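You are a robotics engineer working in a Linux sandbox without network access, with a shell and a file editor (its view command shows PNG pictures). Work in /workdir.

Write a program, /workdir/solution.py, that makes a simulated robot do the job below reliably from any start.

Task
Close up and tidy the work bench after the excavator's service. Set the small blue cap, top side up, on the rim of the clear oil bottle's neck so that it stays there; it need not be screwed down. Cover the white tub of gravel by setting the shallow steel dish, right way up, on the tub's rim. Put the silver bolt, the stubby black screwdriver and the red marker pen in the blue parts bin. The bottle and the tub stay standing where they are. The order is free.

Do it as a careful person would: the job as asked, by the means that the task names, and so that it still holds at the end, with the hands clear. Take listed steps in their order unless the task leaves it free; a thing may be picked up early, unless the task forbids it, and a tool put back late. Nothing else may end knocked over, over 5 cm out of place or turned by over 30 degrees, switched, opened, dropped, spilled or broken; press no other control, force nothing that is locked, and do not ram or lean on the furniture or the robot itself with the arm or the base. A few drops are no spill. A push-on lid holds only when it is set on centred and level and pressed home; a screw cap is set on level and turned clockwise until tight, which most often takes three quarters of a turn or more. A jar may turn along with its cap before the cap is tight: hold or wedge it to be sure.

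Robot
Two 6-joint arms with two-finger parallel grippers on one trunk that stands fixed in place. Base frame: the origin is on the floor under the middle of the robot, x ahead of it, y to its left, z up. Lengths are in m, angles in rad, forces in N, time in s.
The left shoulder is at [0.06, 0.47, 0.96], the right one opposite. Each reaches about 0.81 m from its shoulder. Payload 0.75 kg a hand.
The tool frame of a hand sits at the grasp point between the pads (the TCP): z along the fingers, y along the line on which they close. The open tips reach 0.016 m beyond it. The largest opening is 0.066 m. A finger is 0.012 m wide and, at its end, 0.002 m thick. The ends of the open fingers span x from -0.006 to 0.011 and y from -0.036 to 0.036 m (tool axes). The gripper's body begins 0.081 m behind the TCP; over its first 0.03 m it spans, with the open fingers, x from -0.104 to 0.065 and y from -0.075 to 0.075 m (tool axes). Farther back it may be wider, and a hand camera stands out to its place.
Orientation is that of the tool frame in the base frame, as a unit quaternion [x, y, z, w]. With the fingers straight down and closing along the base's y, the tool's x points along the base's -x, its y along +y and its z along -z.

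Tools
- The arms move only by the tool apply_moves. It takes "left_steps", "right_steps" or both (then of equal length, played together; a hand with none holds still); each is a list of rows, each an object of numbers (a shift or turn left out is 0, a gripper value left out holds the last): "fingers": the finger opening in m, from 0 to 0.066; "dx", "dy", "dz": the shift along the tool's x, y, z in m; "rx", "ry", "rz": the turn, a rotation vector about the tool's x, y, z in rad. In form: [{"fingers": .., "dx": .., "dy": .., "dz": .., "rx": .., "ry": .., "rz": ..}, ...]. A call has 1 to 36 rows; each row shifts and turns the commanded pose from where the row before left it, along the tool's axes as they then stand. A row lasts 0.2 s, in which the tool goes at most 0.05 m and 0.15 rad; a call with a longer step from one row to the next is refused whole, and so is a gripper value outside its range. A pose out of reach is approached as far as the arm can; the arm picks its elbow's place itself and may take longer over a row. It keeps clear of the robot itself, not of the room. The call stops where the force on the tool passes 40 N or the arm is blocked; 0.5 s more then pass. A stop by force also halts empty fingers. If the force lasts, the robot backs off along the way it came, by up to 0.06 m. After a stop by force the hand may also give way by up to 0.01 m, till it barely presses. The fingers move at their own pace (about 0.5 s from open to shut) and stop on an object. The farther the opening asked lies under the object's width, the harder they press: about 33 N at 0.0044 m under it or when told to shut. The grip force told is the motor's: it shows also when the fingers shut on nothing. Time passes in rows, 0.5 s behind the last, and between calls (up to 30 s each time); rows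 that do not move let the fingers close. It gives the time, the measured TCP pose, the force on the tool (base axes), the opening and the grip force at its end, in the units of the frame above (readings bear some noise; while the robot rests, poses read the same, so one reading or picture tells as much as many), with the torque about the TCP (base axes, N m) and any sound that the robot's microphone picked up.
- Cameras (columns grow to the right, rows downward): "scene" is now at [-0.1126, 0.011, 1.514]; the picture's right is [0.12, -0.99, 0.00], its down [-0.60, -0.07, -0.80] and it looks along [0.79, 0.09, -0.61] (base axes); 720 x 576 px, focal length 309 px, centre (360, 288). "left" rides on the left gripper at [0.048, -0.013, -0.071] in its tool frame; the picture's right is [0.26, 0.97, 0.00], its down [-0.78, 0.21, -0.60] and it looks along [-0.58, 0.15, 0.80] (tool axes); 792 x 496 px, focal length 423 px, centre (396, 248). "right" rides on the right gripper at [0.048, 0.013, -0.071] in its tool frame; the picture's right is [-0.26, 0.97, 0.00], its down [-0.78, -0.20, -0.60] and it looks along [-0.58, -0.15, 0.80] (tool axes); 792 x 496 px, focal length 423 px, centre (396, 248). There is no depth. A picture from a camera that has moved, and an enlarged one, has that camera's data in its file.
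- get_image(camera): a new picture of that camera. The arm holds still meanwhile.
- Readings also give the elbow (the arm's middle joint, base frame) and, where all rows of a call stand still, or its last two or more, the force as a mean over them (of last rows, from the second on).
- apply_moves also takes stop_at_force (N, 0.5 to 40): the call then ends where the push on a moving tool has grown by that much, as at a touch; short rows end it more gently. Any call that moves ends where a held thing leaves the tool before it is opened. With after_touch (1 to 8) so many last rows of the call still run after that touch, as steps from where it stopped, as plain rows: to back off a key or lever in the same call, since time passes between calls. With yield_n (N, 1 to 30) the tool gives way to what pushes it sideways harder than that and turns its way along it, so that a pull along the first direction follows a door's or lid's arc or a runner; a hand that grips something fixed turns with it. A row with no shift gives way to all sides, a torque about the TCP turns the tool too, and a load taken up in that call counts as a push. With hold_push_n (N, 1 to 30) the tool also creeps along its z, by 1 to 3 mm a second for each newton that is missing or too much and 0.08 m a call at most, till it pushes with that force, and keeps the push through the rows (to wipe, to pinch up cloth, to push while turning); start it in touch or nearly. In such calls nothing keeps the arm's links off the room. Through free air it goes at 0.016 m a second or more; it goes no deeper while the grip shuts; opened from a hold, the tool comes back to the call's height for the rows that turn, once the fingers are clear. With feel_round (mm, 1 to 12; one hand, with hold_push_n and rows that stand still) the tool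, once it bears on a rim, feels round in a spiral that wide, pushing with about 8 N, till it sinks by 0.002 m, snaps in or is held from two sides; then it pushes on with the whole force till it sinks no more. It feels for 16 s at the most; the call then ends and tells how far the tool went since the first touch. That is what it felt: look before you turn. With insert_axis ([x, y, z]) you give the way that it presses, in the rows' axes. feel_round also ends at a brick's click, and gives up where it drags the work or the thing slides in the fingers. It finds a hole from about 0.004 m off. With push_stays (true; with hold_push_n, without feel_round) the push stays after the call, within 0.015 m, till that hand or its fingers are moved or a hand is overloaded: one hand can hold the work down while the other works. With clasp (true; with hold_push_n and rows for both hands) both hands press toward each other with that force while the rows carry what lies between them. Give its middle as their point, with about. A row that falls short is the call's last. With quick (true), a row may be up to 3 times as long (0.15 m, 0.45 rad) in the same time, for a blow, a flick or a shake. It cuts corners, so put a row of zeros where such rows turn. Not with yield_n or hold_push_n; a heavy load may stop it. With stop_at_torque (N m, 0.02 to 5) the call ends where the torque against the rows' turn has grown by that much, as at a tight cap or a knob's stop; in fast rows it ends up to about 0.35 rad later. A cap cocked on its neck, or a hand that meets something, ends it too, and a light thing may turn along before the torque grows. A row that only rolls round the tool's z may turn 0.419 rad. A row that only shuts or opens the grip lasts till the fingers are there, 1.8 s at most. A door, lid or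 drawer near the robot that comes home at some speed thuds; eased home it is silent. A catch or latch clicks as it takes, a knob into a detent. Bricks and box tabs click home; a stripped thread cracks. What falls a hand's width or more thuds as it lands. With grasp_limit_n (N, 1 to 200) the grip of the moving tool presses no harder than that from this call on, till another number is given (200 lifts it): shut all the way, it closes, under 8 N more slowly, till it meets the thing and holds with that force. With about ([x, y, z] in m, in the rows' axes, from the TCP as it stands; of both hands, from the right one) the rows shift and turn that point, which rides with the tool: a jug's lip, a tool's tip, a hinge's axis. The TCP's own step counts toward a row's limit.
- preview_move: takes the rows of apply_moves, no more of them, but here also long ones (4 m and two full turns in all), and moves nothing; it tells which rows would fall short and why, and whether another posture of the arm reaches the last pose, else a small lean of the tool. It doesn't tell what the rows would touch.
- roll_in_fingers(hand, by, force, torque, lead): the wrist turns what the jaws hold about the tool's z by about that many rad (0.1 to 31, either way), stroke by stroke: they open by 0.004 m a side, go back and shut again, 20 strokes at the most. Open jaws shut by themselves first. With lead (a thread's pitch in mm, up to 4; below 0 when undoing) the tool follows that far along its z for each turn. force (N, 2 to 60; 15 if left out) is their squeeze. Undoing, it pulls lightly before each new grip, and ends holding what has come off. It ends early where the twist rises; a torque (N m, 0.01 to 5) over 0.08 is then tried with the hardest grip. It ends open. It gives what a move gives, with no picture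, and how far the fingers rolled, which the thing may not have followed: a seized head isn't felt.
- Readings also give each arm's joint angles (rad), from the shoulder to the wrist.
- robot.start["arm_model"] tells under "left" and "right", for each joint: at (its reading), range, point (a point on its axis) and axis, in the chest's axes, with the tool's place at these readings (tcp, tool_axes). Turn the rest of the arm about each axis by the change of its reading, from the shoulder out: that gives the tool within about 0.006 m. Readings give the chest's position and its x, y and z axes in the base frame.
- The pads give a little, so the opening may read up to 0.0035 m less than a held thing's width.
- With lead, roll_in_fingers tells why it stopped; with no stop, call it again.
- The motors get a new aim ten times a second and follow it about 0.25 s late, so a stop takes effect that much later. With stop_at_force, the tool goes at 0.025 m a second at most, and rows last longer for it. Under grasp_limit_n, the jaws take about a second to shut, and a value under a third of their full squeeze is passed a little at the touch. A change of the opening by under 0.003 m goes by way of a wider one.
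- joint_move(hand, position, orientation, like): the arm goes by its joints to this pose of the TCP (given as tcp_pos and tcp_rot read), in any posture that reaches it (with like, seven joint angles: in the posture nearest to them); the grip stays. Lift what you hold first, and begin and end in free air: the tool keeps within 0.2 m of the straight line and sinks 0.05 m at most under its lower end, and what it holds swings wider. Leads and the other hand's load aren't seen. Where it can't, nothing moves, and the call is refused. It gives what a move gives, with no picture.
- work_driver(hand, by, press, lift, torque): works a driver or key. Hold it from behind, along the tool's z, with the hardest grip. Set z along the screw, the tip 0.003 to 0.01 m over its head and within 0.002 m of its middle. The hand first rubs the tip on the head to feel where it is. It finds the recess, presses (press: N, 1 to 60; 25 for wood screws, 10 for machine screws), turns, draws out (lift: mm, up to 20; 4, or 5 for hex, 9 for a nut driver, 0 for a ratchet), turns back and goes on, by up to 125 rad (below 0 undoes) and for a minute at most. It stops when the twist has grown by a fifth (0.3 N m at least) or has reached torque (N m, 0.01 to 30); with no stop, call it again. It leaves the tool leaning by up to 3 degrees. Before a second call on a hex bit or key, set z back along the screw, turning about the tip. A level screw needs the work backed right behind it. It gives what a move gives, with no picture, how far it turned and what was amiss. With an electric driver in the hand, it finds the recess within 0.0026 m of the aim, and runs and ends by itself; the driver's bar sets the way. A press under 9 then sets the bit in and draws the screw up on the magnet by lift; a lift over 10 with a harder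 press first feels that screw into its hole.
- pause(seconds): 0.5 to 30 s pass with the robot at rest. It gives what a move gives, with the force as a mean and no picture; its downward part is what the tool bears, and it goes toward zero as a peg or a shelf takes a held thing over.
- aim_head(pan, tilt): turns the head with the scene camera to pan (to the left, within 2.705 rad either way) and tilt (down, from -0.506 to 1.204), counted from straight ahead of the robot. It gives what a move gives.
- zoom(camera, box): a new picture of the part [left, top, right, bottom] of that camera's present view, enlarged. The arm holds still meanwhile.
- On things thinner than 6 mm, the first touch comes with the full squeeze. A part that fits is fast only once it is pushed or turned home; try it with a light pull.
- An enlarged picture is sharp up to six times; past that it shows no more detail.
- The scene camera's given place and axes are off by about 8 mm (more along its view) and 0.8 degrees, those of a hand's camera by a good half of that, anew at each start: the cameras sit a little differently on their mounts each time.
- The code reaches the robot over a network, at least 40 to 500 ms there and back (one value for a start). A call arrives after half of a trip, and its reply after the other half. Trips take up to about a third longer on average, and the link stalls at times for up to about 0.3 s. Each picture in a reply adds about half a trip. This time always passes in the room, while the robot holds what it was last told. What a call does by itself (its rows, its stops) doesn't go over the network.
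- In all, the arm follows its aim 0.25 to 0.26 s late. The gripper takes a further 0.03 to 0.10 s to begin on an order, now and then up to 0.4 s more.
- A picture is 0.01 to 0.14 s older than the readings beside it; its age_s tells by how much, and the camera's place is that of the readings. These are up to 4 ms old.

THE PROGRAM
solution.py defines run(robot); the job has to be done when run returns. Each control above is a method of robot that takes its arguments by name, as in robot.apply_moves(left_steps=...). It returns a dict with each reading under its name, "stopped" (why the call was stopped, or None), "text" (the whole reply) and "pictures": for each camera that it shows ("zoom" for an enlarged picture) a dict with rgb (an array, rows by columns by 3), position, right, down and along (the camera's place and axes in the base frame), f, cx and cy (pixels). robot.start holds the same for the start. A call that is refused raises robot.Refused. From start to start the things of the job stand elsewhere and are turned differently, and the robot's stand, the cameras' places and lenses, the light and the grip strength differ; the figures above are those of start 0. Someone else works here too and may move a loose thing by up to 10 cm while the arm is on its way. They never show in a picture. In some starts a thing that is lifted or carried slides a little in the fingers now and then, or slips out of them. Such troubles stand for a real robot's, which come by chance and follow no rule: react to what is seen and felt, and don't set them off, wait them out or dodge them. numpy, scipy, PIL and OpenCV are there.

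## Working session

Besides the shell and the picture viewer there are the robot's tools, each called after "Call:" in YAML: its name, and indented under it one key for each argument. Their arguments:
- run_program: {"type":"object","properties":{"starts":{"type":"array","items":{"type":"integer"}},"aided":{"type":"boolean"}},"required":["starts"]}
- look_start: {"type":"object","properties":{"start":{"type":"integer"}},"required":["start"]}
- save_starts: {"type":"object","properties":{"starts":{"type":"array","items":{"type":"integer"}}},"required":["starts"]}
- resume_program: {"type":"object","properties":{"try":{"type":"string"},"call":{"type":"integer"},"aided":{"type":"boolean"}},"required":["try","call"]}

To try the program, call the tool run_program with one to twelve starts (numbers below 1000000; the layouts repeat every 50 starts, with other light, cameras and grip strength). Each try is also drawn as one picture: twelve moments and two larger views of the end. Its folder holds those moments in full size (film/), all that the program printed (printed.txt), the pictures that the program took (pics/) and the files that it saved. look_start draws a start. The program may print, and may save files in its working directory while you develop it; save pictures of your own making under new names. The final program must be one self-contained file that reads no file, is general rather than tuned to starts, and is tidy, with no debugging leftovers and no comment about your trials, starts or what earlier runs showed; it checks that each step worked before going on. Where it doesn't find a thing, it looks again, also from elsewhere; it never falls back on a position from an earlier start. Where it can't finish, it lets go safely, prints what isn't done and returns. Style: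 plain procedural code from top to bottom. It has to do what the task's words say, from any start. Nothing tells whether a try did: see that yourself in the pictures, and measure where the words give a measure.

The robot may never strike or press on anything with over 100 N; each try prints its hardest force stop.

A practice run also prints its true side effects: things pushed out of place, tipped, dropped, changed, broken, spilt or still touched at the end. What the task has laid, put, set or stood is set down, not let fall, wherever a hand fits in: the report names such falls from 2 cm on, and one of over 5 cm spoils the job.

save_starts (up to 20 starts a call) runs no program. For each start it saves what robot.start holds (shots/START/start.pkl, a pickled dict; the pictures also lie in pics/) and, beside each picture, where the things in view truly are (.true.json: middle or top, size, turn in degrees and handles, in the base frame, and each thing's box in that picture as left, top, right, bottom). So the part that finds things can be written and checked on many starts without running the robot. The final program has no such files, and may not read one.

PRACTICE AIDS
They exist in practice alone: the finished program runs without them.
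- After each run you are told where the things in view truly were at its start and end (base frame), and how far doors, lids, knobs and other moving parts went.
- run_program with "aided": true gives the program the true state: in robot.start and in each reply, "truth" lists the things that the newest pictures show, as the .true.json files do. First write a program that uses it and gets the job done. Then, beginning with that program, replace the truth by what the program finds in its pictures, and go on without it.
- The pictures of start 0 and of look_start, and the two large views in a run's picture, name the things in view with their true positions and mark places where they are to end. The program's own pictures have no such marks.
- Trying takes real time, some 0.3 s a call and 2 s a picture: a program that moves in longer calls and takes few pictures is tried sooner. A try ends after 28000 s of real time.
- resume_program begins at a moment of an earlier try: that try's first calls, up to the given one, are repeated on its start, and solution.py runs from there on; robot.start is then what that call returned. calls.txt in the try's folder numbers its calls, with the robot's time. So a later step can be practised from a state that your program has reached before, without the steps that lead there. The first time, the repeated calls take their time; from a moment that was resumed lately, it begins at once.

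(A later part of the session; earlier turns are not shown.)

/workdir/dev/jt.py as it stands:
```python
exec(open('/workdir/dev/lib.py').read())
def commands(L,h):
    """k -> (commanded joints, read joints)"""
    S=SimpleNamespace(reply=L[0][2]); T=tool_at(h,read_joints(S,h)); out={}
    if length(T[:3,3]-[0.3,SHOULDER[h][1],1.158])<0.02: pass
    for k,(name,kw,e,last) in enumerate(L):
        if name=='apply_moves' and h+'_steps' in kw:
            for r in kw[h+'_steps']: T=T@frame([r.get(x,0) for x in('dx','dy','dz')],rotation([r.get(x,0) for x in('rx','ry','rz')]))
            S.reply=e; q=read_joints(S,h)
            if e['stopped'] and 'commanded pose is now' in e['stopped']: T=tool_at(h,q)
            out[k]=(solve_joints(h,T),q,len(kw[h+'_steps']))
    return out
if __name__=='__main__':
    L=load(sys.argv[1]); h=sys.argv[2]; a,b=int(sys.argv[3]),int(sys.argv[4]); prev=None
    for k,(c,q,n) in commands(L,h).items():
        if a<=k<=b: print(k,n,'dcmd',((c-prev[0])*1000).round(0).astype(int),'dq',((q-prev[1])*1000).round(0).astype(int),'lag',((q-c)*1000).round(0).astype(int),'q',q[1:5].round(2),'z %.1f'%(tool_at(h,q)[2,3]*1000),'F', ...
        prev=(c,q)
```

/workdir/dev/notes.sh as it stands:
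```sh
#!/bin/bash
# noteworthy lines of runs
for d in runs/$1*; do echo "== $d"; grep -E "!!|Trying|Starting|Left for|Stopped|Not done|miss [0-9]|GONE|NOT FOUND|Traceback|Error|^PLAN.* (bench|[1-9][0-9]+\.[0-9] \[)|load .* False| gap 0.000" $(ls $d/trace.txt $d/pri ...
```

Call:
run_program:
  starts: [134,139,150,151,152,153,154,155,156,157,158,159]
  aided: true

```text
start 134: the program ran to its end; ended at 561 s after 371 calls; force stops 0; side effects: none; picture: runs/030_start134/film.png
truly, at the start (base frame, m): lid middle [0.49, -0.35, 0.908], turned -90.0 degrees; bottle of hydraulic oil middle [0.346, -0.19, 0.994], turned -163.0 degrees; steel parts dish middle [0.566, -0.019, 0.921], turned 156.0 degrees; tub of model gravel middle [0.374, -0.038, 0.943], turned 32.0 degrees; marker pen middle [0.412, 0.491, 0.909], turned -148.0 degrees; parts bin middle [0.538, 0.323, 0.962], turned 95.0 degrees; stubby screwdriver middle [0.359, 0.143, 0.916], turned -116.0 degrees; bolt middle [0.39, 0.07, 0.909], turned 0.0 degrees; kitchen scale tare button middle [0.584, 0.505, 0.919], slid to -0.0 (shut 0.0, open 0.002); left bench drawer middle [0.468, 0.365, 0.789], slid to 0.0 (shut 0.0, open 0.34)
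truly, at the end (base frame, m): lid middle [0.347, -0.189, 1.086], turned -61.0 degrees; bottle of hydraulic oil middle [0.347, -0.189, 0.994], turned -163.0 degrees; steel parts dish middle [0.372, -0.036, 0.996], turned 153.0 degrees; tub of model gravel middle [0.374, -0.038, 0.943], turned 32.0 degrees; parts bin middle [0.538, 0.323, 0.962], turned 95.0 degrees; stubby screwdriver middle [0.563, 0.316, 0.92], turned -83.0 degrees; bolt middle [0.613, 0.357, 0.912], turned -84.0 degrees
truly, parts that move: kitchen scale tare button slides from 0 (shut) to 2 (open) mm: -0 at the start, -0 to -0 on the way, -0 at the end; left bench drawer slides from 0 (shut) to 340 (open) mm: 0 at the start, 0 to 0 on the way, 0 at the end; charger start key slides from 0 (shut) to 2 (open) mm: -0 at the start, -0 to -0 on the way, -0 at the end; oil flow dial turns from -120 (shut) to 120 (open) degrees: 0 at the start, 0 to 0 on the way, 0 at the end; transmitter power switch slides from -12 (shut) to 0 (open) mm: -0 at the start, -0 to -0 on the way, -0 at the end; right stick turns from 0 (shut) to 25 (open) degrees: 0 at the start, 0 to 0 on the way, 0 at the end; right bench drawer slides from 0 (shut) to 340 (open) mm: 0 at the start, 0 to 0 on the way, 0 at the end; right stick sideways turns from 0 (shut) to 25 (open) degrees: -0 at the start, -0 to -0 on the way, -0 at the end
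Starting over: the screwdriver has slipped out of the fingers.
All done.

start 139: the program ran to its end; ended at 490 s after 335 calls; force stops 0; side effects: none; picture: runs/030_start139/film.png
truly, at the start (base frame, m): lid middle [0.54, -0.4, 0.908], turned -90.0 degrees; bottle of hydraulic oil middle [0.441, -0.349, 0.994], turned -110.0 degrees; steel parts dish middle [0.62, 0.06, 0.921], turned -90.0 degrees; tub of model gravel middle [0.444, -0.093, 0.943], turned -161.0 degrees; marker pen middle [0.503, 0.444, 0.909], turned -47.0 degrees; parts bin middle [0.467, 0.277, 0.962], turned 81.0 degrees; stubby screwdriver middle [0.404, 0.104, 0.916], turned -172.0 degrees; bolt middle [0.505, 0.034, 0.909], turned 117.0 degrees; kitchen scale tare button middle [0.634, 0.455, 0.919], slid to -0.0 (shut 0.0, open 0.002)
truly, at the end (base frame, m): lid middle [0.441, -0.349, 1.086], turned -166.0 degrees; bottle of hydraulic oil middle [0.441, -0.349, 0.994], turned -110.0 degrees; steel parts dish middle [0.44, -0.091, 0.996], turned -138.0 degrees; tub of model gravel middle [0.444, -0.093, 0.943], turned -160.0 degrees; marker pen middle [0.516, 0.273, 0.913], turned 47.0 degrees; parts bin middle [0.467, 0.277, 0.962], turned 81.0 degrees; stubby screwdriver middle [0.46, 0.276, 0.92], turned -97.0 degrees
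truly, parts that move: kitchen scale tare button slides from 0 (shut) to 2 (open) mm: -0 at the start, -0 to -0 on the way, -0 at the end; left bench drawer slides from 0 (shut) to 340 (open) mm: 0 at the start, 0 to 0 on the way, 0 at the end; charger start key slides from 0 (shut) to 2 (open) mm: -0 at the start, -0 to -0 on the way, -0 at the end; right bench drawer slides from 0 (shut) to 340 (open) mm: 0 at the start, 0 to 0 on the way, 0 at the end; oil flow dial turns from -120 (shut) to 120 (open) degrees: 0 at the start, 0 to 0 on the way, 0 at the end; transmitter power switch slides from -12 (shut) to 0 (open) mm: -0 at the start, -0 to -0 on the way, -0 at the end; right stick turns from 0 (shut) to 25 (open) degrees: 0 at the start, 0 to 0 on the way, 0 at the end; right stick sideways turns from 0 (shut) to 25 (open) degrees: -0 at the start, -0 to -0 on the way, -0 at the end
All done.

start 150: the program ran to its end; ended at 443 s after 312 calls; force stops 0; side effects: none; picture: runs/030_start150/film.png
truly, at the start (base frame, m): lid middle [0.54, -0.4, 0.908], turned -90.0 degrees; bottle of hydraulic oil middle [0.448, -0.296, 0.994], turned 173.0 degrees; steel parts dish middle [0.652, 0.054, 0.921], turned -89.0 degrees; tub of model gravel middle [0.409, -0.094, 0.943], turned -33.0 degrees; marker pen middle [0.444, 0.399, 0.909], turned 176.0 degrees; parts bin middle [0.457, 0.252, 0.962], turned 91.0 degrees; stubby screwdriver middle [0.472, 0.115, 0.916], turned -47.0 degrees; bolt middle [0.413, 0.034, 0.909], turned 6.0 degrees; kitchen scale tare button middle [0.634, 0.455, 0.919], slid to -0.0 (shut 0.0, open 0.002)
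truly, at the end (base frame, m): lid middle [0.45, -0.298, 1.086], turned -119.0 degrees; bottle of hydraulic oil middle [0.45, -0.298, 0.994], turned 173.0 degrees; steel parts dish middle [0.407, -0.087, 0.996], turned -95.0 degrees; tub of model gravel middle [0.409, -0.094, 0.943], turned -33.0 degrees; marker pen middle [0.488, 0.255, 0.913], turned 117.0 degrees; parts bin middle [0.457, 0.252, 0.962], turned 91.0 degrees; stubby screwdriver middle [0.463, 0.232, 0.92], turned -60.0 degrees; bolt middle [0.54, 0.257, 0.911], turned 123.0 degrees
truly, parts that move: kitchen scale tare button slides from 0 (shut) to 2 (open) mm: -0 at the start, -0 to -0 on the way, -0 at the end; left bench drawer slides from 0 (shut) to 340 (open) mm: 0 at the start, 0 to 0 on the way, 0 at the end; charger start key slides from 0 (shut) to 2 (open) mm: -0 at the start, -0 to -0 on the way, -0 at the end; right bench drawer slides from 0 (shut) to 340 (open) mm: 0 at the start, 0 to 0 on the way, 0 at the end; oil flow dial turns from -120 (shut) to 120 (open) degrees: 0 at the start, 0 to 0 on the way, 0 at the end; transmitter power switch slides from -12 (shut) to 0 (open) mm: -0 at the start, -0 to -0 on the way, -0 at the end; right stick sideways turns from 0 (shut) to 25 (open) degrees: -0 at the start, -0 to -0 on the way, -0 at the end; right stick turns from 0 (shut) to 25 (open) degrees: 0 at the start, 0 to 0 on the way, 0 at the end
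Starting over: the marker is not where it was.
All done.

start 151: the program ran to its end; ended at 421 s after 322 calls; force stops 0; side effects: none; picture: runs/030_start151/film.png
truly, at the start (base frame, m): lid middle [0.49, -0.45, 0.908], turned -90.0 degrees; bottle of hydraulic oil middle [0.603, -0.368, 0.994], turned 33.0 degrees; steel parts dish middle [0.581, 0.005, 0.921], turned 115.0 degrees; tub of model gravel middle [0.408, -0.178, 0.943], turned -103.0 degrees; marker pen middle [0.365, 0.429, 0.909], turned -33.0 degrees; parts bin middle [0.434, 0.236, 0.962], turned 77.0 degrees; stubby screwdriver middle [0.339, 0.068, 0.916], turned -106.0 degrees; bolt middle [0.415, -0.063, 0.909], turned -122.0 degrees; kitchen scale tare button middle [0.584, 0.405, 0.919], slid to -0.0 (shut 0.0, open 0.002); right bench drawer middle [0.468, -0.32, 0.789], slid to 0.0 (shut 0.0, open 0.34); kitchen scale middle [0.67, 0.46, 0.909], turned -90.0 degrees
truly, at the end (base frame, m): lid middle [0.604, -0.368, 1.086], turned -82.0 degrees; bottle of hydraulic oil middle [0.604, -0.368, 0.994], turned 33.0 degrees; steel parts dish middle [0.412, -0.181, 0.996], turned 29.0 degrees; tub of model gravel middle [0.408, -0.178, 0.943], turned -103.0 degrees; marker pen middle [0.482, 0.224, 0.913], turned 54.0 degrees; parts bin middle [0.434, 0.236, 0.962], turned 77.0 degrees; stubby screwdriver middle [0.431, 0.234, 0.92], turned -105.0 degrees; bolt middle [0.378, 0.281, 0.913], turned 101.0 degrees; kitchen scale tare button middle [0.584, 0.405, 0.919], slid to -0.0 (shut 0.0, open 0.002)
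truly, parts that move: kitchen scale tare button slides from 0 (shut) to 2 (open) mm: -0 at the start, -0 to -0 on the way, -0 at the end; right bench drawer slides from 0 (shut) to 340 (open) mm: 0 at the start, 0 to 0 on the way, 0 at the end; left bench drawer slides from 0 (shut) to 340 (open) mm: 0 at the start, 0 to 0 on the way, 0 at the end; charger start key slides from 0 (shut) to 2 (open) mm: -0 at the start, -0 to -0 on the way, -0 at the end; oil flow dial turns from -120 (shut) to 120 (open) degrees: 0 at the start, 0 to 0 on the way, 0 at the end; transmitter power switch slides from -12 (shut) to 0 (open) mm: -0 at the start, -0 to -0 on the way, -0 at the end; right stick sideways turns from 0 (shut) to 25 (open) degrees: -0 at the start, -0 to -0 on the way, -0 at the end; right stick turns from 0 (shut) to 25 (open) degrees: 0 at the start, 0 to 0 on the way, 0 at the end
All done.

start 152: the program ran to its end; ended at 1977 s after 1134 calls; force stops 46, the hardest at 50 N; side effects: parts bin was pushed out of place; charger was pushed out of place; picture: runs/030_start152/film.png
truly, at the start (base frame, m): lid middle [0.54, -0.5, 0.908], turned -90.0 degrees; bottle of hydraulic oil middle [0.405, -0.352, 0.994], turned -82.0 degrees; steel parts dish middle [0.62, -0.04, 0.921], turned -90.0 degrees; tub of model gravel middle [0.515, -0.214, 0.943], turned 100.0 degrees; marker pen middle [0.381, 0.328, 0.909], turned -110.0 degrees; parts bin middle [0.67, 0.18, 0.962], turned -5.0 degrees; stubby screwdriver middle [0.423, 0.043, 0.916], turned 178.0 degrees; bolt middle [0.401, -0.139, 0.909], turned 128.0 degrees; kitchen scale tare button middle [0.634, 0.355, 0.919], slid to -0.0 (shut 0.0, open 0.002)
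truly, at the end (base frame, m): lid middle [0.409, -0.353, 1.086], turned -67.0 degrees; bottle of hydraulic oil middle [0.409, -0.353, 0.994], turned -81.0 degrees; steel parts dish middle [0.512, -0.217, 0.996], turned -104.0 degrees; tub of model gravel middle [0.515, -0.214, 0.943], turned 99.0 degrees; marker pen middle [0.417, 0.237, 0.909], turned -106.0 degrees; parts bin middle [0.75, 0.166, 0.962], turned -4.0 degrees; stubby screwdriver middle [0.488, 0.393, 0.916], turned 84.0 degrees; bolt middle [0.51, 0.21, 0.909], turned -89.0 degrees
truly, parts that move: kitchen scale tare button slides from 0 (shut) to 2 (open) mm: -0 at the start, -0 to -0 on the way, -0 at the end; left bench drawer slides from 0 (shut) to 340 (open) mm: 0 at the start, 0 to 0 on the way, 0 at the end; right bench drawer slides from 0 (shut) to 340 (open) mm: 0 at the start, 0 to 0 on the way, 0 at the end; degreaser spray trigger turns from 0 (shut) to 20 (open) degrees: -0 at the start, -0 to -0 on the way, -0 at the end; oil flow dial turns from -120 (shut) to 120 (open) degrees: 0 at the start, 0 to 0 on the way, 0 at the end; right stick sideways turns from 0 (shut) to 25 (open) degrees: -0 at the start, -0 to -0 on the way, -0 at the end; right stick turns from 0 (shut) to 25 (open) degrees: 0 at the start, 0 to 0 on the way, 0 at the end
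Starting over: the marker is not where it was.
Trying again: something holds the left arm up.
Trying again: something holds the left arm up.
Trying again: something holds the left arm up.
Trying again: something holds the left arm up.
Trying again: something holds the left arm up.
Trying again: something holds the left arm up.
Trying again: something holds the left arm up.
Trying again: something holds the left arm up.
Trying again: something holds the left arm up.
Trying again: something holds the left arm up.
Trying again: something holds the left arm up.
Trying again: something holds the left arm up.
Trying again: something holds the left arm up.
Trying again: something holds the left arm up.
Trying again: something holds the left arm up.
Left for later: the marker is hard to get at.
Left for later: the screwdriver is hard to get at.
Trying again: something holds the left arm up.
Trying again: something holds the left arm up.
Trying again: something holds the left arm up.
Trying again: something holds the left arm up.
Trying again: something holds the left arm up.
Trying again: something holds the left arm up.
Left for later: the bolt is hard to get at.
Left for later: the marker is hard to get at.
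Trying again: no way to set the screwdriver down as it is held.
Trying again: no way to set the screwdriver down as it is held.
Trying again: no way to set the screwdriver down as it is held.
Left for later: the screwdriver keeps ending on the bench.
Trying again: something holds the left arm up.
Trying again: something holds the left arm up.
Trying again: the bin has moved.
Left for later: the bolt is hard to get at.
Not done: the marker has not been set down at the bin; the screwdriver has not been set down at the bin; the bolt has not been set down at the bin.

start 153: the program ran to its end; ended at 532 s after 374 calls; force stops 0; side effects: none; picture: runs/030_start153/film.png
truly, at the start (base frame, m): lid middle [0.44, -0.4, 0.908], turned -90.0 degrees; bottle of hydraulic oil middle [0.532, -0.3, 0.994], turned 35.0 degrees; steel parts dish middle [0.52, 0.06, 0.921], turned -90.0 degrees; tub of model gravel middle [0.493, -0.106, 0.943], turned -25.0 degrees; marker pen middle [0.428, 0.427, 0.909], turned -103.0 degrees; parts bin middle [0.388, 0.248, 0.962], turned 94.0 degrees; stubby screwdriver middle [0.365, 0.046, 0.916], turned 59.0 degrees; bolt middle [0.304, -0.029, 0.909], turned 178.0 degrees; kitchen scale tare button middle [0.534, 0.455, 0.919], slid to -0.0 (shut 0.0, open 0.002); kitchen scale middle [0.62, 0.51, 0.909], turned -90.0 degrees; left bench drawer middle [0.418, 0.315, 0.789], slid to 0.0 (shut 0.0, open 0.34); right bench drawer middle [0.418, -0.27, 0.789], slid to 0.0 (shut 0.0, open 0.34)
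truly, at the end (base frame, m): lid middle [0.532, -0.3, 1.086], turned -80.0 degrees; bottle of hydraulic oil middle [0.532, -0.3, 0.994], turned 35.0 degrees; steel parts dish middle [0.494, -0.107, 0.996], turned -140.0 degrees; tub of model gravel middle [0.493, -0.106, 0.943], turned -25.0 degrees; marker pen middle [0.387, 0.246, 0.914], turned 59.0 degrees; parts bin middle [0.388, 0.248, 0.962], turned 94.0 degrees; stubby screwdriver middle [0.441, 0.25, 0.92], turned 92.0 degrees; bolt middle [0.359, 0.273, 0.913], turned -101.0 degrees; kitchen scale tare button middle [0.534, 0.455, 0.919], slid to -0.0 (shut 0.0, open 0.002); kitchen scale middle [0.62, 0.51, 0.909], turned -90.0 degrees; left bench drawer middle [0.418, 0.315, 0.789], slid to 0.0 (shut 0.0, open 0.34)
truly, parts that move: kitchen scale tare button slides from 0 (shut) to 2 (open) mm: -0 at the start, -0 to -0 on the way, -0 at the end; left bench drawer slides from 0 (shut) to 340 (open) mm: 0 at the start, 0 to 0 on the way, 0 at the end; right bench drawer slides from 0 (shut) to 340 (open) mm: 0 at the start, 0 to 0 on the way, 0 at the end; charger start key slides from 0 (shut) to 2 (open) mm: -0 at the start, -0 to -0 on the way, -0 at the end; oil flow dial turns from -120 (shut) to 120 (open) degrees: 0 at the start, 0 to 0 on the way, 0 at the end; transmitter power switch slides from -12 (shut) to 0 (open) mm: -0 at the start, -0 to -0 on the way, -0 at the end; right stick turns from 0 (shut) to 25 (open) degrees: 0 at the start, 0 to 0 on the way, 0 at the end; left stick turns from 0 (shut) to 25 (open) degrees: 0 at the start, 0 to 0 on the way, 0 at the end
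Starting over: the marker is not where it was.
Trying again: the dish does not come to rest where it should.
Trying again: the dish does not come to rest where it should.
All done.

start 154: the program ran to its end; ended at 494 s after 290 calls; force stops 0; side effects: none; picture: runs/030_start154/film.png
truly, at the start (base frame, m): lid middle [0.49, -0.35, 0.908], turned -90.0 degrees; bottle of hydraulic oil middle [0.335, -0.176, 0.994], turned 46.0 degrees; steel parts dish middle [0.57, 0.11, 0.921], turned -90.0 degrees; tub of model gravel middle [0.503, -0.077, 0.943], turned 114.0 degrees; marker pen middle [0.433, 0.487, 0.909], turned 151.0 degrees; parts bin middle [0.438, 0.299, 0.962], turned -85.0 degrees; stubby screwdriver middle [0.35, 0.151, 0.916], turned 76.0 degrees; bolt middle [0.356, 0.021, 0.909], turned -88.0 degrees; kitchen scale tare button middle [0.584, 0.505, 0.919], slid to -0.0 (shut 0.0, open 0.002); left bench drawer middle [0.468, 0.365, 0.789], slid to 0.0 (shut 0.0, open 0.34)
truly, at the end (base frame, m): lid middle [0.335, -0.176, 1.086], turned -60.0 degrees; bottle of hydraulic oil middle [0.335, -0.176, 0.994], turned 46.0 degrees; steel parts dish middle [0.5, -0.071, 0.996], turned -167.0 degrees; tub of model gravel middle [0.503, -0.077, 0.943], turned 114.0 degrees; marker pen middle [0.403, 0.293, 0.913], turned 132.0 degrees; parts bin middle [0.438, 0.299, 0.962], turned -85.0 degrees; stubby screwdriver middle [0.458, 0.301, 0.92], turned -74.0 degrees; kitchen scale tare button middle [0.584, 0.505, 0.919], slid to -0.0 (shut 0.0, open 0.002); left bench drawer middle [0.468, 0.365, 0.789], slid to 0.0 (shut 0.0, open 0.34)
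truly, parts that move: kitchen scale tare button slides from 0 (shut) to 2 (open) mm: -0 at the start, -0 to -0 on the way, -0 at the end; left bench drawer slides from 0 (shut) to 340 (open) mm: 0 at the start, 0 to 0 on the way, 0 at the end; charger start key slides from 0 (shut) to 2 (open) mm: -0 at the start, -0 to -0 on the way, -0 at the end; oil flow dial turns from -120 (shut) to 120 (open) degrees: 0 at the start, 0 to 0 on the way, 0 at the end; transmitter power switch slides from -12 (shut) to 0 (open) mm: -0 at the start, -0 to -0 on the way, -0 at the end; right stick turns from 0 (shut) to 25 (open) degrees: 0 at the start, 0 to 0 on the way, 0 at the end; right bench drawer slides from 0 (shut) to 340 (open) mm: 0 at the start, 0 to 0 on the way, 0 at the end; right stick sideways turns from 0 (shut) to 25 (open) degrees: -0 at the start, -0 to -0 on the way, -0 at the end
All done.

start 155: the program ran to its end; ended at 417 s after 295 calls; force stops 0; side effects: none; picture: runs/030_start155/film.png
truly, at the start (base frame, m): lid middle [0.54, -0.45, 0.908], turned -90.0 degrees; bottle of hydraulic oil middle [0.42, -0.379, 0.994], turned 154.0 degrees; steel parts dish middle [0.62, 0.01, 0.921], turned -90.0 degrees; tub of model gravel middle [0.58, -0.171, 0.943], turned -50.0 degrees; marker pen middle [0.416, 0.358, 0.909], turned -174.0 degrees; parts bin middle [0.576, 0.228, 0.962], turned -87.0 degrees; stubby screwdriver middle [0.474, 0.091, 0.916], turned -165.0 degrees; bolt middle [0.467, -0.014, 0.909], turned -100.0 degrees; kitchen scale tare button middle [0.634, 0.405, 0.919], slid to -0.0 (shut 0.0, open 0.002)
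truly, at the end (base frame, m): lid middle [0.424, -0.381, 1.086], turned -148.0 degrees; bottle of hydraulic oil middle [0.424, -0.381, 0.994], turned 154.0 degrees; steel parts dish middle [0.577, -0.175, 0.996], turned -90.0 degrees; tub of model gravel middle [0.58, -0.171, 0.943], turned -49.0 degrees; marker pen middle [0.556, 0.224, 0.914], turned 128.0 degrees; parts bin middle [0.576, 0.228, 0.962], turned -87.0 degrees; stubby screwdriver middle [0.588, 0.225, 0.925], turned -108.0 degrees; bolt middle [0.525, 0.195, 0.911], turned -76.0 degrees
truly, parts that move: kitchen scale tare button slides from 0 (shut) to 2 (open) mm: -0 at the start, -0 to -0 on the way, -0 at the end; left bench drawer slides from 0 (shut) to 340 (open) mm: 0 at the start, 0 to 0 on the way, 0 at the end; charger start key slides from 0 (shut) to 2 (open) mm: -0 at the start, -0 to -0 on the way, -0 at the end; right bench drawer slides from 0 (shut) to 340 (open) mm: 0 at the start, 0 to 0 on the way, 0 at the end; right stick sideways turns from 0 (shut) to 25 (open) degrees: -0 at the start, -0 to -0 on the way, -0 at the end; left stick sideways turns from 0 (shut) to 25 (open) degrees: -0 at the start, -0 to -0 on the way, -0 at the end
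All done.

start 156: the program ran to its end; ended at 446 s after 290 calls; force stops 0; side effects: none; picture: runs/030_start156/film.png
truly, at the start (base frame, m): lid middle [0.49, -0.4, 0.908], turned -90.0 degrees; bottle of hydraulic oil middle [0.44, -0.235, 0.994], turned -74.0 degrees; steel parts dish middle [0.559, 0.066, 0.921], turned -72.0 degrees; tub of model gravel middle [0.49, -0.1, 0.943], turned -90.0 degrees; marker pen middle [0.399, 0.557, 0.909], turned -24.0 degrees; parts bin middle [0.427, 0.358, 0.962], turned -164.0 degrees; stubby screwdriver middle [0.393, 0.015, 0.916], turned 103.0 degrees; bolt middle [0.321, 0.032, 0.909], turned -97.0 degrees; left bench drawer middle [0.468, 0.315, 0.789], slid to 0.0 (shut 0.0, open 0.34); kitchen scale middle [0.67, 0.51, 0.909], turned -90.0 degrees
truly, at the end (base frame, m): lid middle [0.44, -0.235, 1.086], turned -66.0 degrees; bottle of hydraulic oil middle [0.44, -0.235, 0.994], turned -74.0 degrees; steel parts dish middle [0.487, -0.097, 0.996], turned -142.0 degrees; tub of model gravel middle [0.49, -0.1, 0.943], turned -90.0 degrees; parts bin middle [0.414, 0.3, 0.962], turned -164.0 degrees
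truly, parts that move: left bench drawer slides from 0 (shut) to 340 (open) mm: 0 at the start, 0 to 0 on the way, 0 at the end; kitchen scale tare button slides from 0 (shut) to 2 (open) mm: -0 at the start, -0 to -0 on the way, -0 at the end; charger start key slides from 0 (shut) to 2 (open) mm: -0 at the start, -0 to -0 on the way, -0 at the end; right bench drawer slides from 0 (shut) to 340 (open) mm: 0 at the start, 0 to 0 on the way, 0 at the end; oil flow dial turns from -120 (shut) to 120 (open) degrees: 0 at the start, 0 to 0 on the way, 0 at the end; transmitter power switch slides from -12 (shut) to 0 (open) mm: -0 at the start, -0 to -0 on the way, -0 at the end; right stick turns from 0 (shut) to 25 (open) degrees: 0 at the start, 0 to 0 on the way, 0 at the end; right stick sideways turns from 0 (shut) to 25 (open) degrees: -0 at the start, -0 to -0 on the way, -0 at the end
Trying again: the bin has moved.
All done.

start 157: the program ran to its end; ended at 465 s after 295 calls; force stops 0; side effects: none; picture: runs/030_start157/film.png
truly, at the start (base frame, m): lid middle [0.44, -0.4, 0.908], turned -90.0 degrees; bottle of hydraulic oil middle [0.38, -0.22, 0.994], turned 8.0 degrees; steel parts dish middle [0.51, 0.06, 0.921], turned -90.0 degrees; tub of model gravel middle [0.493, -0.089, 0.943], turned -4.0 degrees; marker pen middle [0.418, 0.507, 0.909], turned -143.0 degrees; parts bin middle [0.435, 0.292, 0.962], turned -88.0 degrees; stubby screwdriver middle [0.29, 0.123, 0.916], turned 110.0 degrees; bolt middle [0.331, -0.051, 0.909], turned -138.0 degrees; kitchen scale tare button middle [0.534, 0.455, 0.919], slid to -0.0 (shut 0.0, open 0.002); kitchen scale middle [0.62, 0.51, 0.909], turned -90.0 degrees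; left bench drawer middle [0.418, 0.315, 0.789], slid to 0.0 (shut 0.0, open 0.34); right bench drawer middle [0.418, -0.27, 0.789], slid to 0.0 (shut 0.0, open 0.34)
truly, at the end (base frame, m): lid middle [0.38, -0.22, 1.086], turned -64.0 degrees; bottle of hydraulic oil middle [0.38, -0.22, 0.994], turned 8.0 degrees; steel parts dish middle [0.49, -0.084, 0.996], turned -159.0 degrees; tub of model gravel middle [0.493, -0.089, 0.943], turned -4.0 degrees; marker pen middle [0.399, 0.299, 0.912], turned 124.0 degrees; parts bin middle [0.435, 0.292, 0.962], turned -88.0 degrees; stubby screwdriver middle [0.453, 0.295, 0.92], turned -87.0 degrees; kitchen scale tare button middle [0.534, 0.455, 0.919], slid to -0.0 (shut 0.0, open 0.002); kitchen scale middle [0.62, 0.51, 0.909], turned -90.0 degrees
truly, parts that move: kitchen scale tare button slides from 0 (shut) to 2 (open) mm: -0 at the start, -0 to -0 on the way, -0 at the end; left bench drawer slides from 0 (shut) to 340 (open) mm: 0 at the start, 0 to 0 on the way, 0 at the end; right bench drawer slides from 0 (shut) to 340 (open) mm: 0 at the start, 0 to 0 on the way, 0 at the end; charger start key slides from 0 (shut) to 2 (open) mm: -0 at the start, -0 to -0 on the way, -0 at the end; oil flow dial turns from -120 (shut) to 120 (open) degrees: 0 at the start, 0 to 0 on the way, 0 at the end; transmitter power switch slides from -12 (shut) to 0 (open) mm: -0 at the start, -0 to -0 on the way, -0 at the end; right stick turns from 0 (shut) to 25 (open) degrees: 0 at the start, 0 to 0 on the way, 0 at the end; left stick turns from 0 (shut) to 25 (open) degrees: 0 at the start, 0 to 0 on the way, 0 at the end
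All done.

start 158: the program ran to its end; ended at 433 s after 319 calls; force stops 0; side effects: none; picture: runs/030_start158/film.png
truly, at the start (base frame, m): lid middle [0.49, -0.25, 0.908], turned -90.0 degrees; bottle of hydraulic oil middle [0.461, -0.097, 0.994], turned 78.0 degrees; steel parts dish middle [0.592, 0.199, 0.921], turned -176.0 degrees; tub of model gravel middle [0.544, 0.036, 0.943], turned 82.0 degrees; marker pen middle [0.354, 0.449, 0.909], turned -77.0 degrees; parts bin middle [0.562, 0.404, 0.962], turned 72.0 degrees; stubby screwdriver middle [0.324, 0.227, 0.916], turned 98.0 degrees; bolt middle [0.434, 0.17, 0.909], turned -115.0 degrees
truly, at the end (base frame, m): lid middle [0.461, -0.097, 1.086], turned -78.0 degrees; bottle of hydraulic oil middle [0.461, -0.097, 0.994], turned 78.0 degrees; steel parts dish middle [0.545, 0.034, 0.996], turned 143.0 degrees; tub of model gravel middle [0.544, 0.036, 0.943], turned 82.0 degrees; marker pen middle [0.585, 0.396, 0.913], turned -80.0 degrees; parts bin middle [0.562, 0.404, 0.962], turned 72.0 degrees; left bench drawer middle [0.468, 0.465, 0.789], slid to 0.0 (shut 0.0, open 0.34)
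truly, parts that move: left bench drawer slides from 0 (shut) to 340 (open) mm: 0 at the start, 0 to 0 on the way, 0 at the end; kitchen scale tare button slides from 0 (shut) to 2 (open) mm: -0 at the start, -0 to -0 on the way, -0 at the end; right bench drawer slides from 0 (shut) to 340 (open) mm: 0 at the start, 0 to 0 on the way, 0 at the end; charger start key slides from 0 (shut) to 2 (open) mm: -0 at the start, -0 to -0 on the way, -0 at the end; oil flow dial turns from -120 (shut) to 120 (open) degrees: 0 at the start, 0 to 0 on the way, 0 at the end; right stick turns from 0 (shut) to 25 (open) degrees: 0 at the start, 0 to 0 on the way, 0 at the end; transmitter power switch slides from -12 (shut) to 0 (open) mm: -0 at the start, -0 to -0 on the way, -0 at the end; right stick sideways turns from 0 (shut) to 25 (open) degrees: -0 at the start, -0 to -0 on the way, -0 at the end
Starting over: the screwdriver is not where it was.
All done.

start 159: the program ran to its end; ended at 419 s after 297 calls; force stops 5, the hardest at 40 N; side effects: none; picture: runs/030_start159/film.png
truly, at the start (base frame, m): lid middle [0.49, -0.55, 0.908], turned -90.0 degrees; bottle of hydraulic oil middle [0.529, -0.434, 0.994], turned -85.0 degrees; steel parts dish middle [0.57, -0.09, 0.921], turned -90.0 degrees; tub of model gravel middle [0.43, -0.298, 0.943], turned -105.0 degrees; marker pen middle [0.367, 0.395, 0.909], turned 82.0 degrees; parts bin middle [0.486, 0.146, 0.962], turned 91.0 degrees; stubby screwdriver middle [0.341, 0.008, 0.916], turned -17.0 degrees; bolt middle [0.366, -0.187, 0.909], turned 164.0 degrees
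truly, at the end (base frame, m): lid middle [0.529, -0.434, 1.086], turned -96.0 degrees; bottle of hydraulic oil middle [0.529, -0.434, 0.994], turned -85.0 degrees; steel parts dish middle [0.432, -0.298, 0.996], turned -103.0 degrees; tub of model gravel middle [0.43, -0.298, 0.943], turned -105.0 degrees; marker pen middle [0.509, 0.148, 0.913], turned 56.0 degrees; parts bin middle [0.488, 0.147, 0.962], turned 91.0 degrees; stubby screwdriver middle [0.464, 0.159, 0.921], turned 91.0 degrees; bolt middle [0.567, 0.142, 0.909], turned 142.0 degrees; right bench drawer middle [0.468, -0.42, 0.789], slid to 0.0 (shut 0.0, open 0.34)
truly, parts that move: right bench drawer slides from 0 (shut) to 340 (open) mm: 0 at the start, 0 to 0 on the way, 0 at the end; kitchen scale tare button slides from 0 (shut) to 2 (open) mm: -0 at the start, -0 to -0 on the way, -0 at the end; left bench drawer slides from 0 (shut) to 340 (open) mm: 0 at the start, 0 to 0 on the way, 0 at the end; charger start key slides from 0 (shut) to 2 (open) mm: -0 at the start, -0 to -0 on the way, -0 at the end; oil flow dial turns from -120 (shut) to 120 (open) degrees: 0 at the start, 0 to 0 on the way, 0 at the end; right stick turns from 0 (shut) to 25 (open) degrees: 0 at the start, 0 to 0 on the way, 0 at the end; right stick sideways turns from 0 (shut) to 25 (open) degrees: -0 at the start, -0 to -0 on the way, -0 at the end; right track lever turns from 0 (shut) to 25 (open) degrees: 0 at the start, 0 to 0 on the way, 0 at the end
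All done.
```

```bash
cd /workdir; dev/notes.sh 030 | grep -vE "find (marker|cap) 1 None NOT|miss 1[0-9]$|load dish False|^PLAN"
```

```text
== runs/030_start134
Starting over: the screwdriver has slipped out of the fingers.
== runs/030_start139
== runs/030_start150
    46 expect marker left sc 0.10 sh 0.70 GONE err [-75.6 -44.9   0. ] yaw 4 tilt 0/0
Starting over: the marker is not where it was.
== runs/030_start151
== runs/030_start152
    46 expect marker left sc 0.06 sh 0.90 GONE err [-30.1  94.1   0. ] yaw -12 tilt 0/0
Starting over: the marker is not where it was.
   !! call 79 stopped in row 3 (left hand): the force on the tool passed its limit at 40 N 
   !! call 81 stopped in row 3 (left hand): the force on the tool passed its limit at 40 N 
Trying again: something holds the left arm up.
   !! call 102 stopped in row 3 (left hand): the force on the tool passed its limit at 40 N 
   !! call 104 stopped in row 4 (left hand): the force on the tool passed its limit at 41 N 
Trying again: something holds the left arm up.
   !! call 122 stopped in row 3 (left hand): the force on the tool passed its limit at 40 N 
   !! call 127 stopped in row 4 (left hand): the force on the tool passed its limit at 40 N 
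   !! call 129 stopped in row 4 (left hand): the force on the tool passed its limit at 46 N 
Trying again: something holds the left arm up.
   !! call 195 stopped in row 4 (left hand): the force on the tool passed its limit at 40 N 
   !! call 197 stopped in row 4 (left hand): the force on the tool passed its limit at 40 N 
Trying again: something holds the left arm up.
   !! call 221 stopped in row 4 (left hand): the force on the tool passed its limit at 40 N 
   !! call 223 stopped in row 4 (left hand): the force on the tool passed its limit at 40 N 
Trying again: something holds the left arm up.
   !! call 244 stopped in row 4 (left hand): the force on the tool passed its limit at 40 N 
   !! call 246 stopped in row 4 (left hand): the force on the tool passed its limit at 40 N 
Trying again: something holds the left arm up.
   249 miss 22
   !! call 304 stopped in row 3 (left hand): the force on the tool passed its limit at 40 N 
Trying again: something holds the left arm up.
   308 miss 22
   !! call 325 stopped in row 3 (left hand): the force on the tool passed its limit at 40 N 
Trying again: something holds the left arm up.
   !! call 345 stopped in row 3 (left hand): the force on the tool passed its limit at 40 N 
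   !! call 347 stopped in row 3 (left hand): the force on the tool passed its limit at 40 N 
Trying again: something holds the left arm up.
   !! call 407 stopped in row 3 (left hand): the force on the tool passed its limit at 44 N 
Trying again: something holds the left arm up.
   !! call 431 stopped in row 4 (left hand): the force on the tool passed its limit at 40 N 
   !! call 432 stopped in row 6 (left hand): the force on the tool passed its limit at 40 N 
   !! call 434 stopped in row 4 (left hand): the force on the tool passed its limit at 40 N 
Trying again: something holds the left arm up.
   !! call 455 stopped in row 4 (left hand): the force on the tool passed its limit at 40 N 
   !! call 456 stopped in row 6 (left hand): the force on the tool passed its limit at 40 N 
   !! call 458 stopped in row 4 (left hand): the force on the tool passed its limit at 50 N 
Trying again: something holds the left arm up.
   !! call 516 stopped in row 3 (left hand): the force on the tool passed its limit at 40 N 
   !! call 517 stopped in row 6 (left hand): the force on the tool passed its limit at 40 N 
Trying again: something holds the left arm up.
   !! call 539 stopped in row 4 (left hand): the force on the tool passed its limit at 40 N 
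   !! call 541 stopped in row 4 (left hand): the force on the tool passed its limit at 40 N 
Trying again: something holds the left arm up.
   544 miss 21
   !! call 564 stopped in row 7 (left hand): the force on the tool passed its limit at 40 N 
   !! call 566 stopped in row 3 (left hand): the force on the tool passed its limit at 40 N 
Trying again: something holds the left arm up.
Left for later: the marker is hard to get at.
Left for later: the screwdriver is hard to get at.
   !! call 760 stopped in row 4 (left hand): the force on the tool passed its limit at 40 N 
   !! call 762 stopped in row 3 (left hand): the force on the tool passed its limit at 40 N 
Trying again: something holds the left arm up.
   !! call 781 stopped in row 3 (left hand): the force on the tool passed its limit at 40 N 
   !! call 787 stopped in row 7 (left hand): the force on the tool passed its limit at 40 N 
   !! call 789 stopped in row 2 (left hand): the force on the tool passed its limit at 40 N 
Trying again: something holds the left arm up.
   !! call 812 stopped in row 4 (left hand): the force on the tool passed its limit at 40 N 
   !! call 814 stopped in row 3 (left hand): the force on the tool passed its limit at 40 N 
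Trying again: something holds the left arm up.
   817 miss 20
   !! call 872 stopped in row 3 (left hand): the force on the tool passed its limit at 40 N 
Trying again: something holds the left arm up.
   !! call 892 stopped in row 3 (left hand): the force on the tool passed its limit at 40 N 
Trying again: something holds the left arm up.
   !! call 917 stopped in row 8 (left hand): the force on the tool passed its limit at 43 N 
   !! call 918 stopped in row 6 (left hand): the force on the tool passed its limit at 40 N 
   !! call 919 stopped in row 7 (left hand): the force on the tool passed its limit at 40 N 
Trying again: something holds the left arm up.
   923 miss 23
Left for later: the bolt is hard to get at.
Left for later: the marker is hard to get at.
Trying again: no way to set the screwdriver down as it is held.
Trying again: no way to set the screwdriver down as it is held.
Trying again: no way to set the screwdriver down as it is held.
Left for later: the screwdriver keeps ending on the bench.
   !! call 1056 stopped in row 3 (left hand): the force on the tool passed its limit at 40 N 
   !! call 1058 stopped in row 4 (left hand): the force on the tool passed its limit at 40 N 
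Trying again: something holds the left arm up.
   !! call 1077 stopped in row 4 (left hand): the force on the tool passed its limit at 40 N 
   !! call 1079 stopped in row 4 (left hand): the force on the tool passed its limit at 40 N 
Trying again: something holds the left arm up.
Trying again: the bin has moved.
Left for later: the bolt is hard to get at.
Not done: the marker has not been set down at the bin; the screwdriver has not been set down at the bin; the bolt has not been set
== runs/030_start153
    45 expect marker left sc 0.09 sh 0.66 GONE err [ 50.7 -61.5  -1. ] yaw 8 tilt 0/72
Starting over: the marker is not where it was.
Trying again: the dish does not come to rest where it should.
Trying again: the dish does not come to rest where it should.
== runs/030_start154
== runs/030_start155
== runs/030_start156
    64 expect bin None sc 0.38 sh 0.88 GONE err [-11.9  56.3   0.5] yaw 0 tilt 0/0
Trying again: the bin has moved.
    75 expect bin None sc 0.41 sh 1.00 GONE err [-9.1 47.2  0.5] yaw 0 tilt 0/0
== runs/030_start157
== runs/030_start158
    94 expect screwdriver left sc 0.22 sh 0.87 GONE err [-1.7 58.7 -1.1] yaw 5 tilt 9/0
Starting over: the screwdriver is not where it was.
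== runs/030_start159
   !! call 164 stopped in row 1 (left hand): the force on the tool passed its limit at 40 N 
   !! call 166 stopped in row 4 (left hand): the force on the tool passed its limit at 40 N 
   !! call 167 stopped in row 4 (left hand): the force on the tool passed its limit at 40 N 
   !! call 168 stopped in row 4 (left hand): the force on the tool passed its limit at 40 N 
   !! call 169 stopped in row 3 (left hand): the force on the tool passed its limit at 40 N 
   169 miss 22
```

```bash
cd /workdir && ls runs | tail -15 && wc -l parts/*.py && python3 dev/jt.py 030_start152/ left 66 90
```

```text
029_start136
029_start137
029_start138
030_start134
030_start139
030_start150
030_start151
030_start152
030_start153
030_start154
030_start155
030_start156
030_start157
030_start158
030_start159
   19 parts/p0_head.py
  314 parts/p1_arm.py
  253 parts/p2_cam.py
   93 parts/p3_shape.py
  239 parts/p4_find.py
  148 parts/p4_track.py
  372 parts/p5_plan.py
  358 parts/p6_job.py
 1796 total
66 2 dcmd [0 8 0 0 0 0] dq [ 0  7 -2 -5  1  0] lag [-1 -3  5 12  0 -8] q [0.51 1.49 0.84 0.82] z 918.4 F [-0.2, -1.2, 5.3]
67 2 dcmd [0 4 0 0 0 0] dq [ 0  6  1  5  0 -3] lag [ -1  -1   7  17   0 -11] q [0.52 1.5  0.85 0.82] z 915.1 F [-1.8, 0.8, 5.1]
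68 2 dcmd [0 4 0 0 0 0] dq [ 0  7  1 -7  3  9] lag [-2  2  7 10  3 -2] q [0.53 1.5  0.84 0.82] z 910.5 F [-8.8, 14.2, 0.6]
69 3 dcmd [0 0 0 0 0 0] dq [ 1  0 -2 -5  0  7] lag [-1  2  5  5  3  5] q [0.53 1.49 0.83 0.82] z 910.6 F [-5.9, 7.9, 2.1]
70 5 dcmd [  1 -88 -62 -69  75 107] dq [  0 -50 -47 -64  65  96] lag [-1 40 20 11 -7 -6] q [0.48 1.45 0.77 0.89] z 947.1 F [0.3, -1.5, -9.8]
71 10 dcmd [   2 -259 -166 -111  167  194] dq [  -1 -265 -161 -107  169  192] lag [-4 33 25 14 -6 -8] q [0.21 1.29 0.66 1.06] z 1132.9 F [2.0, -1.7, -9.4]
72 8 dcmd [ 547  307 -314 -273 -312  622] dq [ 546  272 -329 -282 -298  630] lag [-5 -1 10  5  9  1] q [0.48 0.96 0.38 0.76] z 1128.3 F [-21.5, 10.3, -8.0]
73 5 dcmd [  3 101  14   6  -6  -5] dq [  5 102   1  -2  -8   2] lag [-3  0 -3 -3  7  7] q [0.59 0.96 0.38 0.75] z 1062.0 F [-0.6, -0.2, 4.8]
75 7 dcmd [ -1 143  -3  -1   2   1] dq [  1 121  -7   5   3  -2] lag [  0 -22  -7   3   8   4] q [0.71 0.95 0.38 0.75] z 983.7 F [-21.8, 11.5, 6.2]
77 2 dcmd [  0   0   0 -20  27   0] dq [ -1  -1   4 -11  12  -7] lag [ -1 -23  -2  12  -6  -2] q [0.71 0.96 0.37 0.77] z 980.6 F [-3.4, 2.1, 10.1]
78 3 dcmd [-1 51  1  0  0  0] dq [ 1 14 -8 -7  4  4] lag [  0 -60 -12   5  -3   2] q [0.72 0.95 0.37 0.77] z 974.1 F [-14.7, 9.4, 20.7]
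79 3 dcmd [ -1 -57 -15  15  -8  -9] dq [ -1   3  -4  10  -5 -11] lag [0 0 0 0 0 0] q [0.72 0.94 0.38 0.76] z 975.0 F [-5.9, 2.8, -1.4]
80 5 dcmd [ 0 64 22 -5  2 10] dq [ 0  0  3  3 -7  5] lag [  0 -64 -19   8  -8  -5] q [0.72 0.95 0.38 0.76] z 974.7 F [9.9, -7.4, 27.3]
81 3 dcmd [  0 -66 -18   6  -9  -4] dq [ 0 -2  2 -2 -1  1] lag [0 0 0 0 0 0] q [0.72 0.95 0.38 0.76] z 975.2 F [-8.4, 5.3, -2.1]
82 4 dcmd [  0 -66  -1   0   0   0] dq [  1 -34  -1  -7  -2   6] lag [ 1 31  0 -7 -2  6] q [0.69 0.95 0.37 0.75] z 998.5 F [26.1, -14.8, 1.3]
83 6 dcmd [   0 -155   -1    0    0    0] dq [   0 -158    9    9   -5   -4] lag [ 1 28 10  2 -7  1] q [0.53 0.96 0.38 0.75] z 1101.4 F [14.4, -9.2, -1.3]
84 27 dcmd [  480  -789   491  -426  1261 -2550] dq [  497  -815   483  -432  1257 -2531] lag [ 19   2   2  -5 -11  20] q [-0.29  1.44 -0.05  2.01] z 1186.9 F [11.6, -1.3, 9.4]
85 2 dcmd [  1  -5 -18  -3   5   6] dq [ 7 -2 -6 -9 10  1] lag [ 25   5  14 -11  -5  16] q [-0.29  1.43 -0.06  2.02] z 1189.1 F [2.5, -1.2, -8.7]
```

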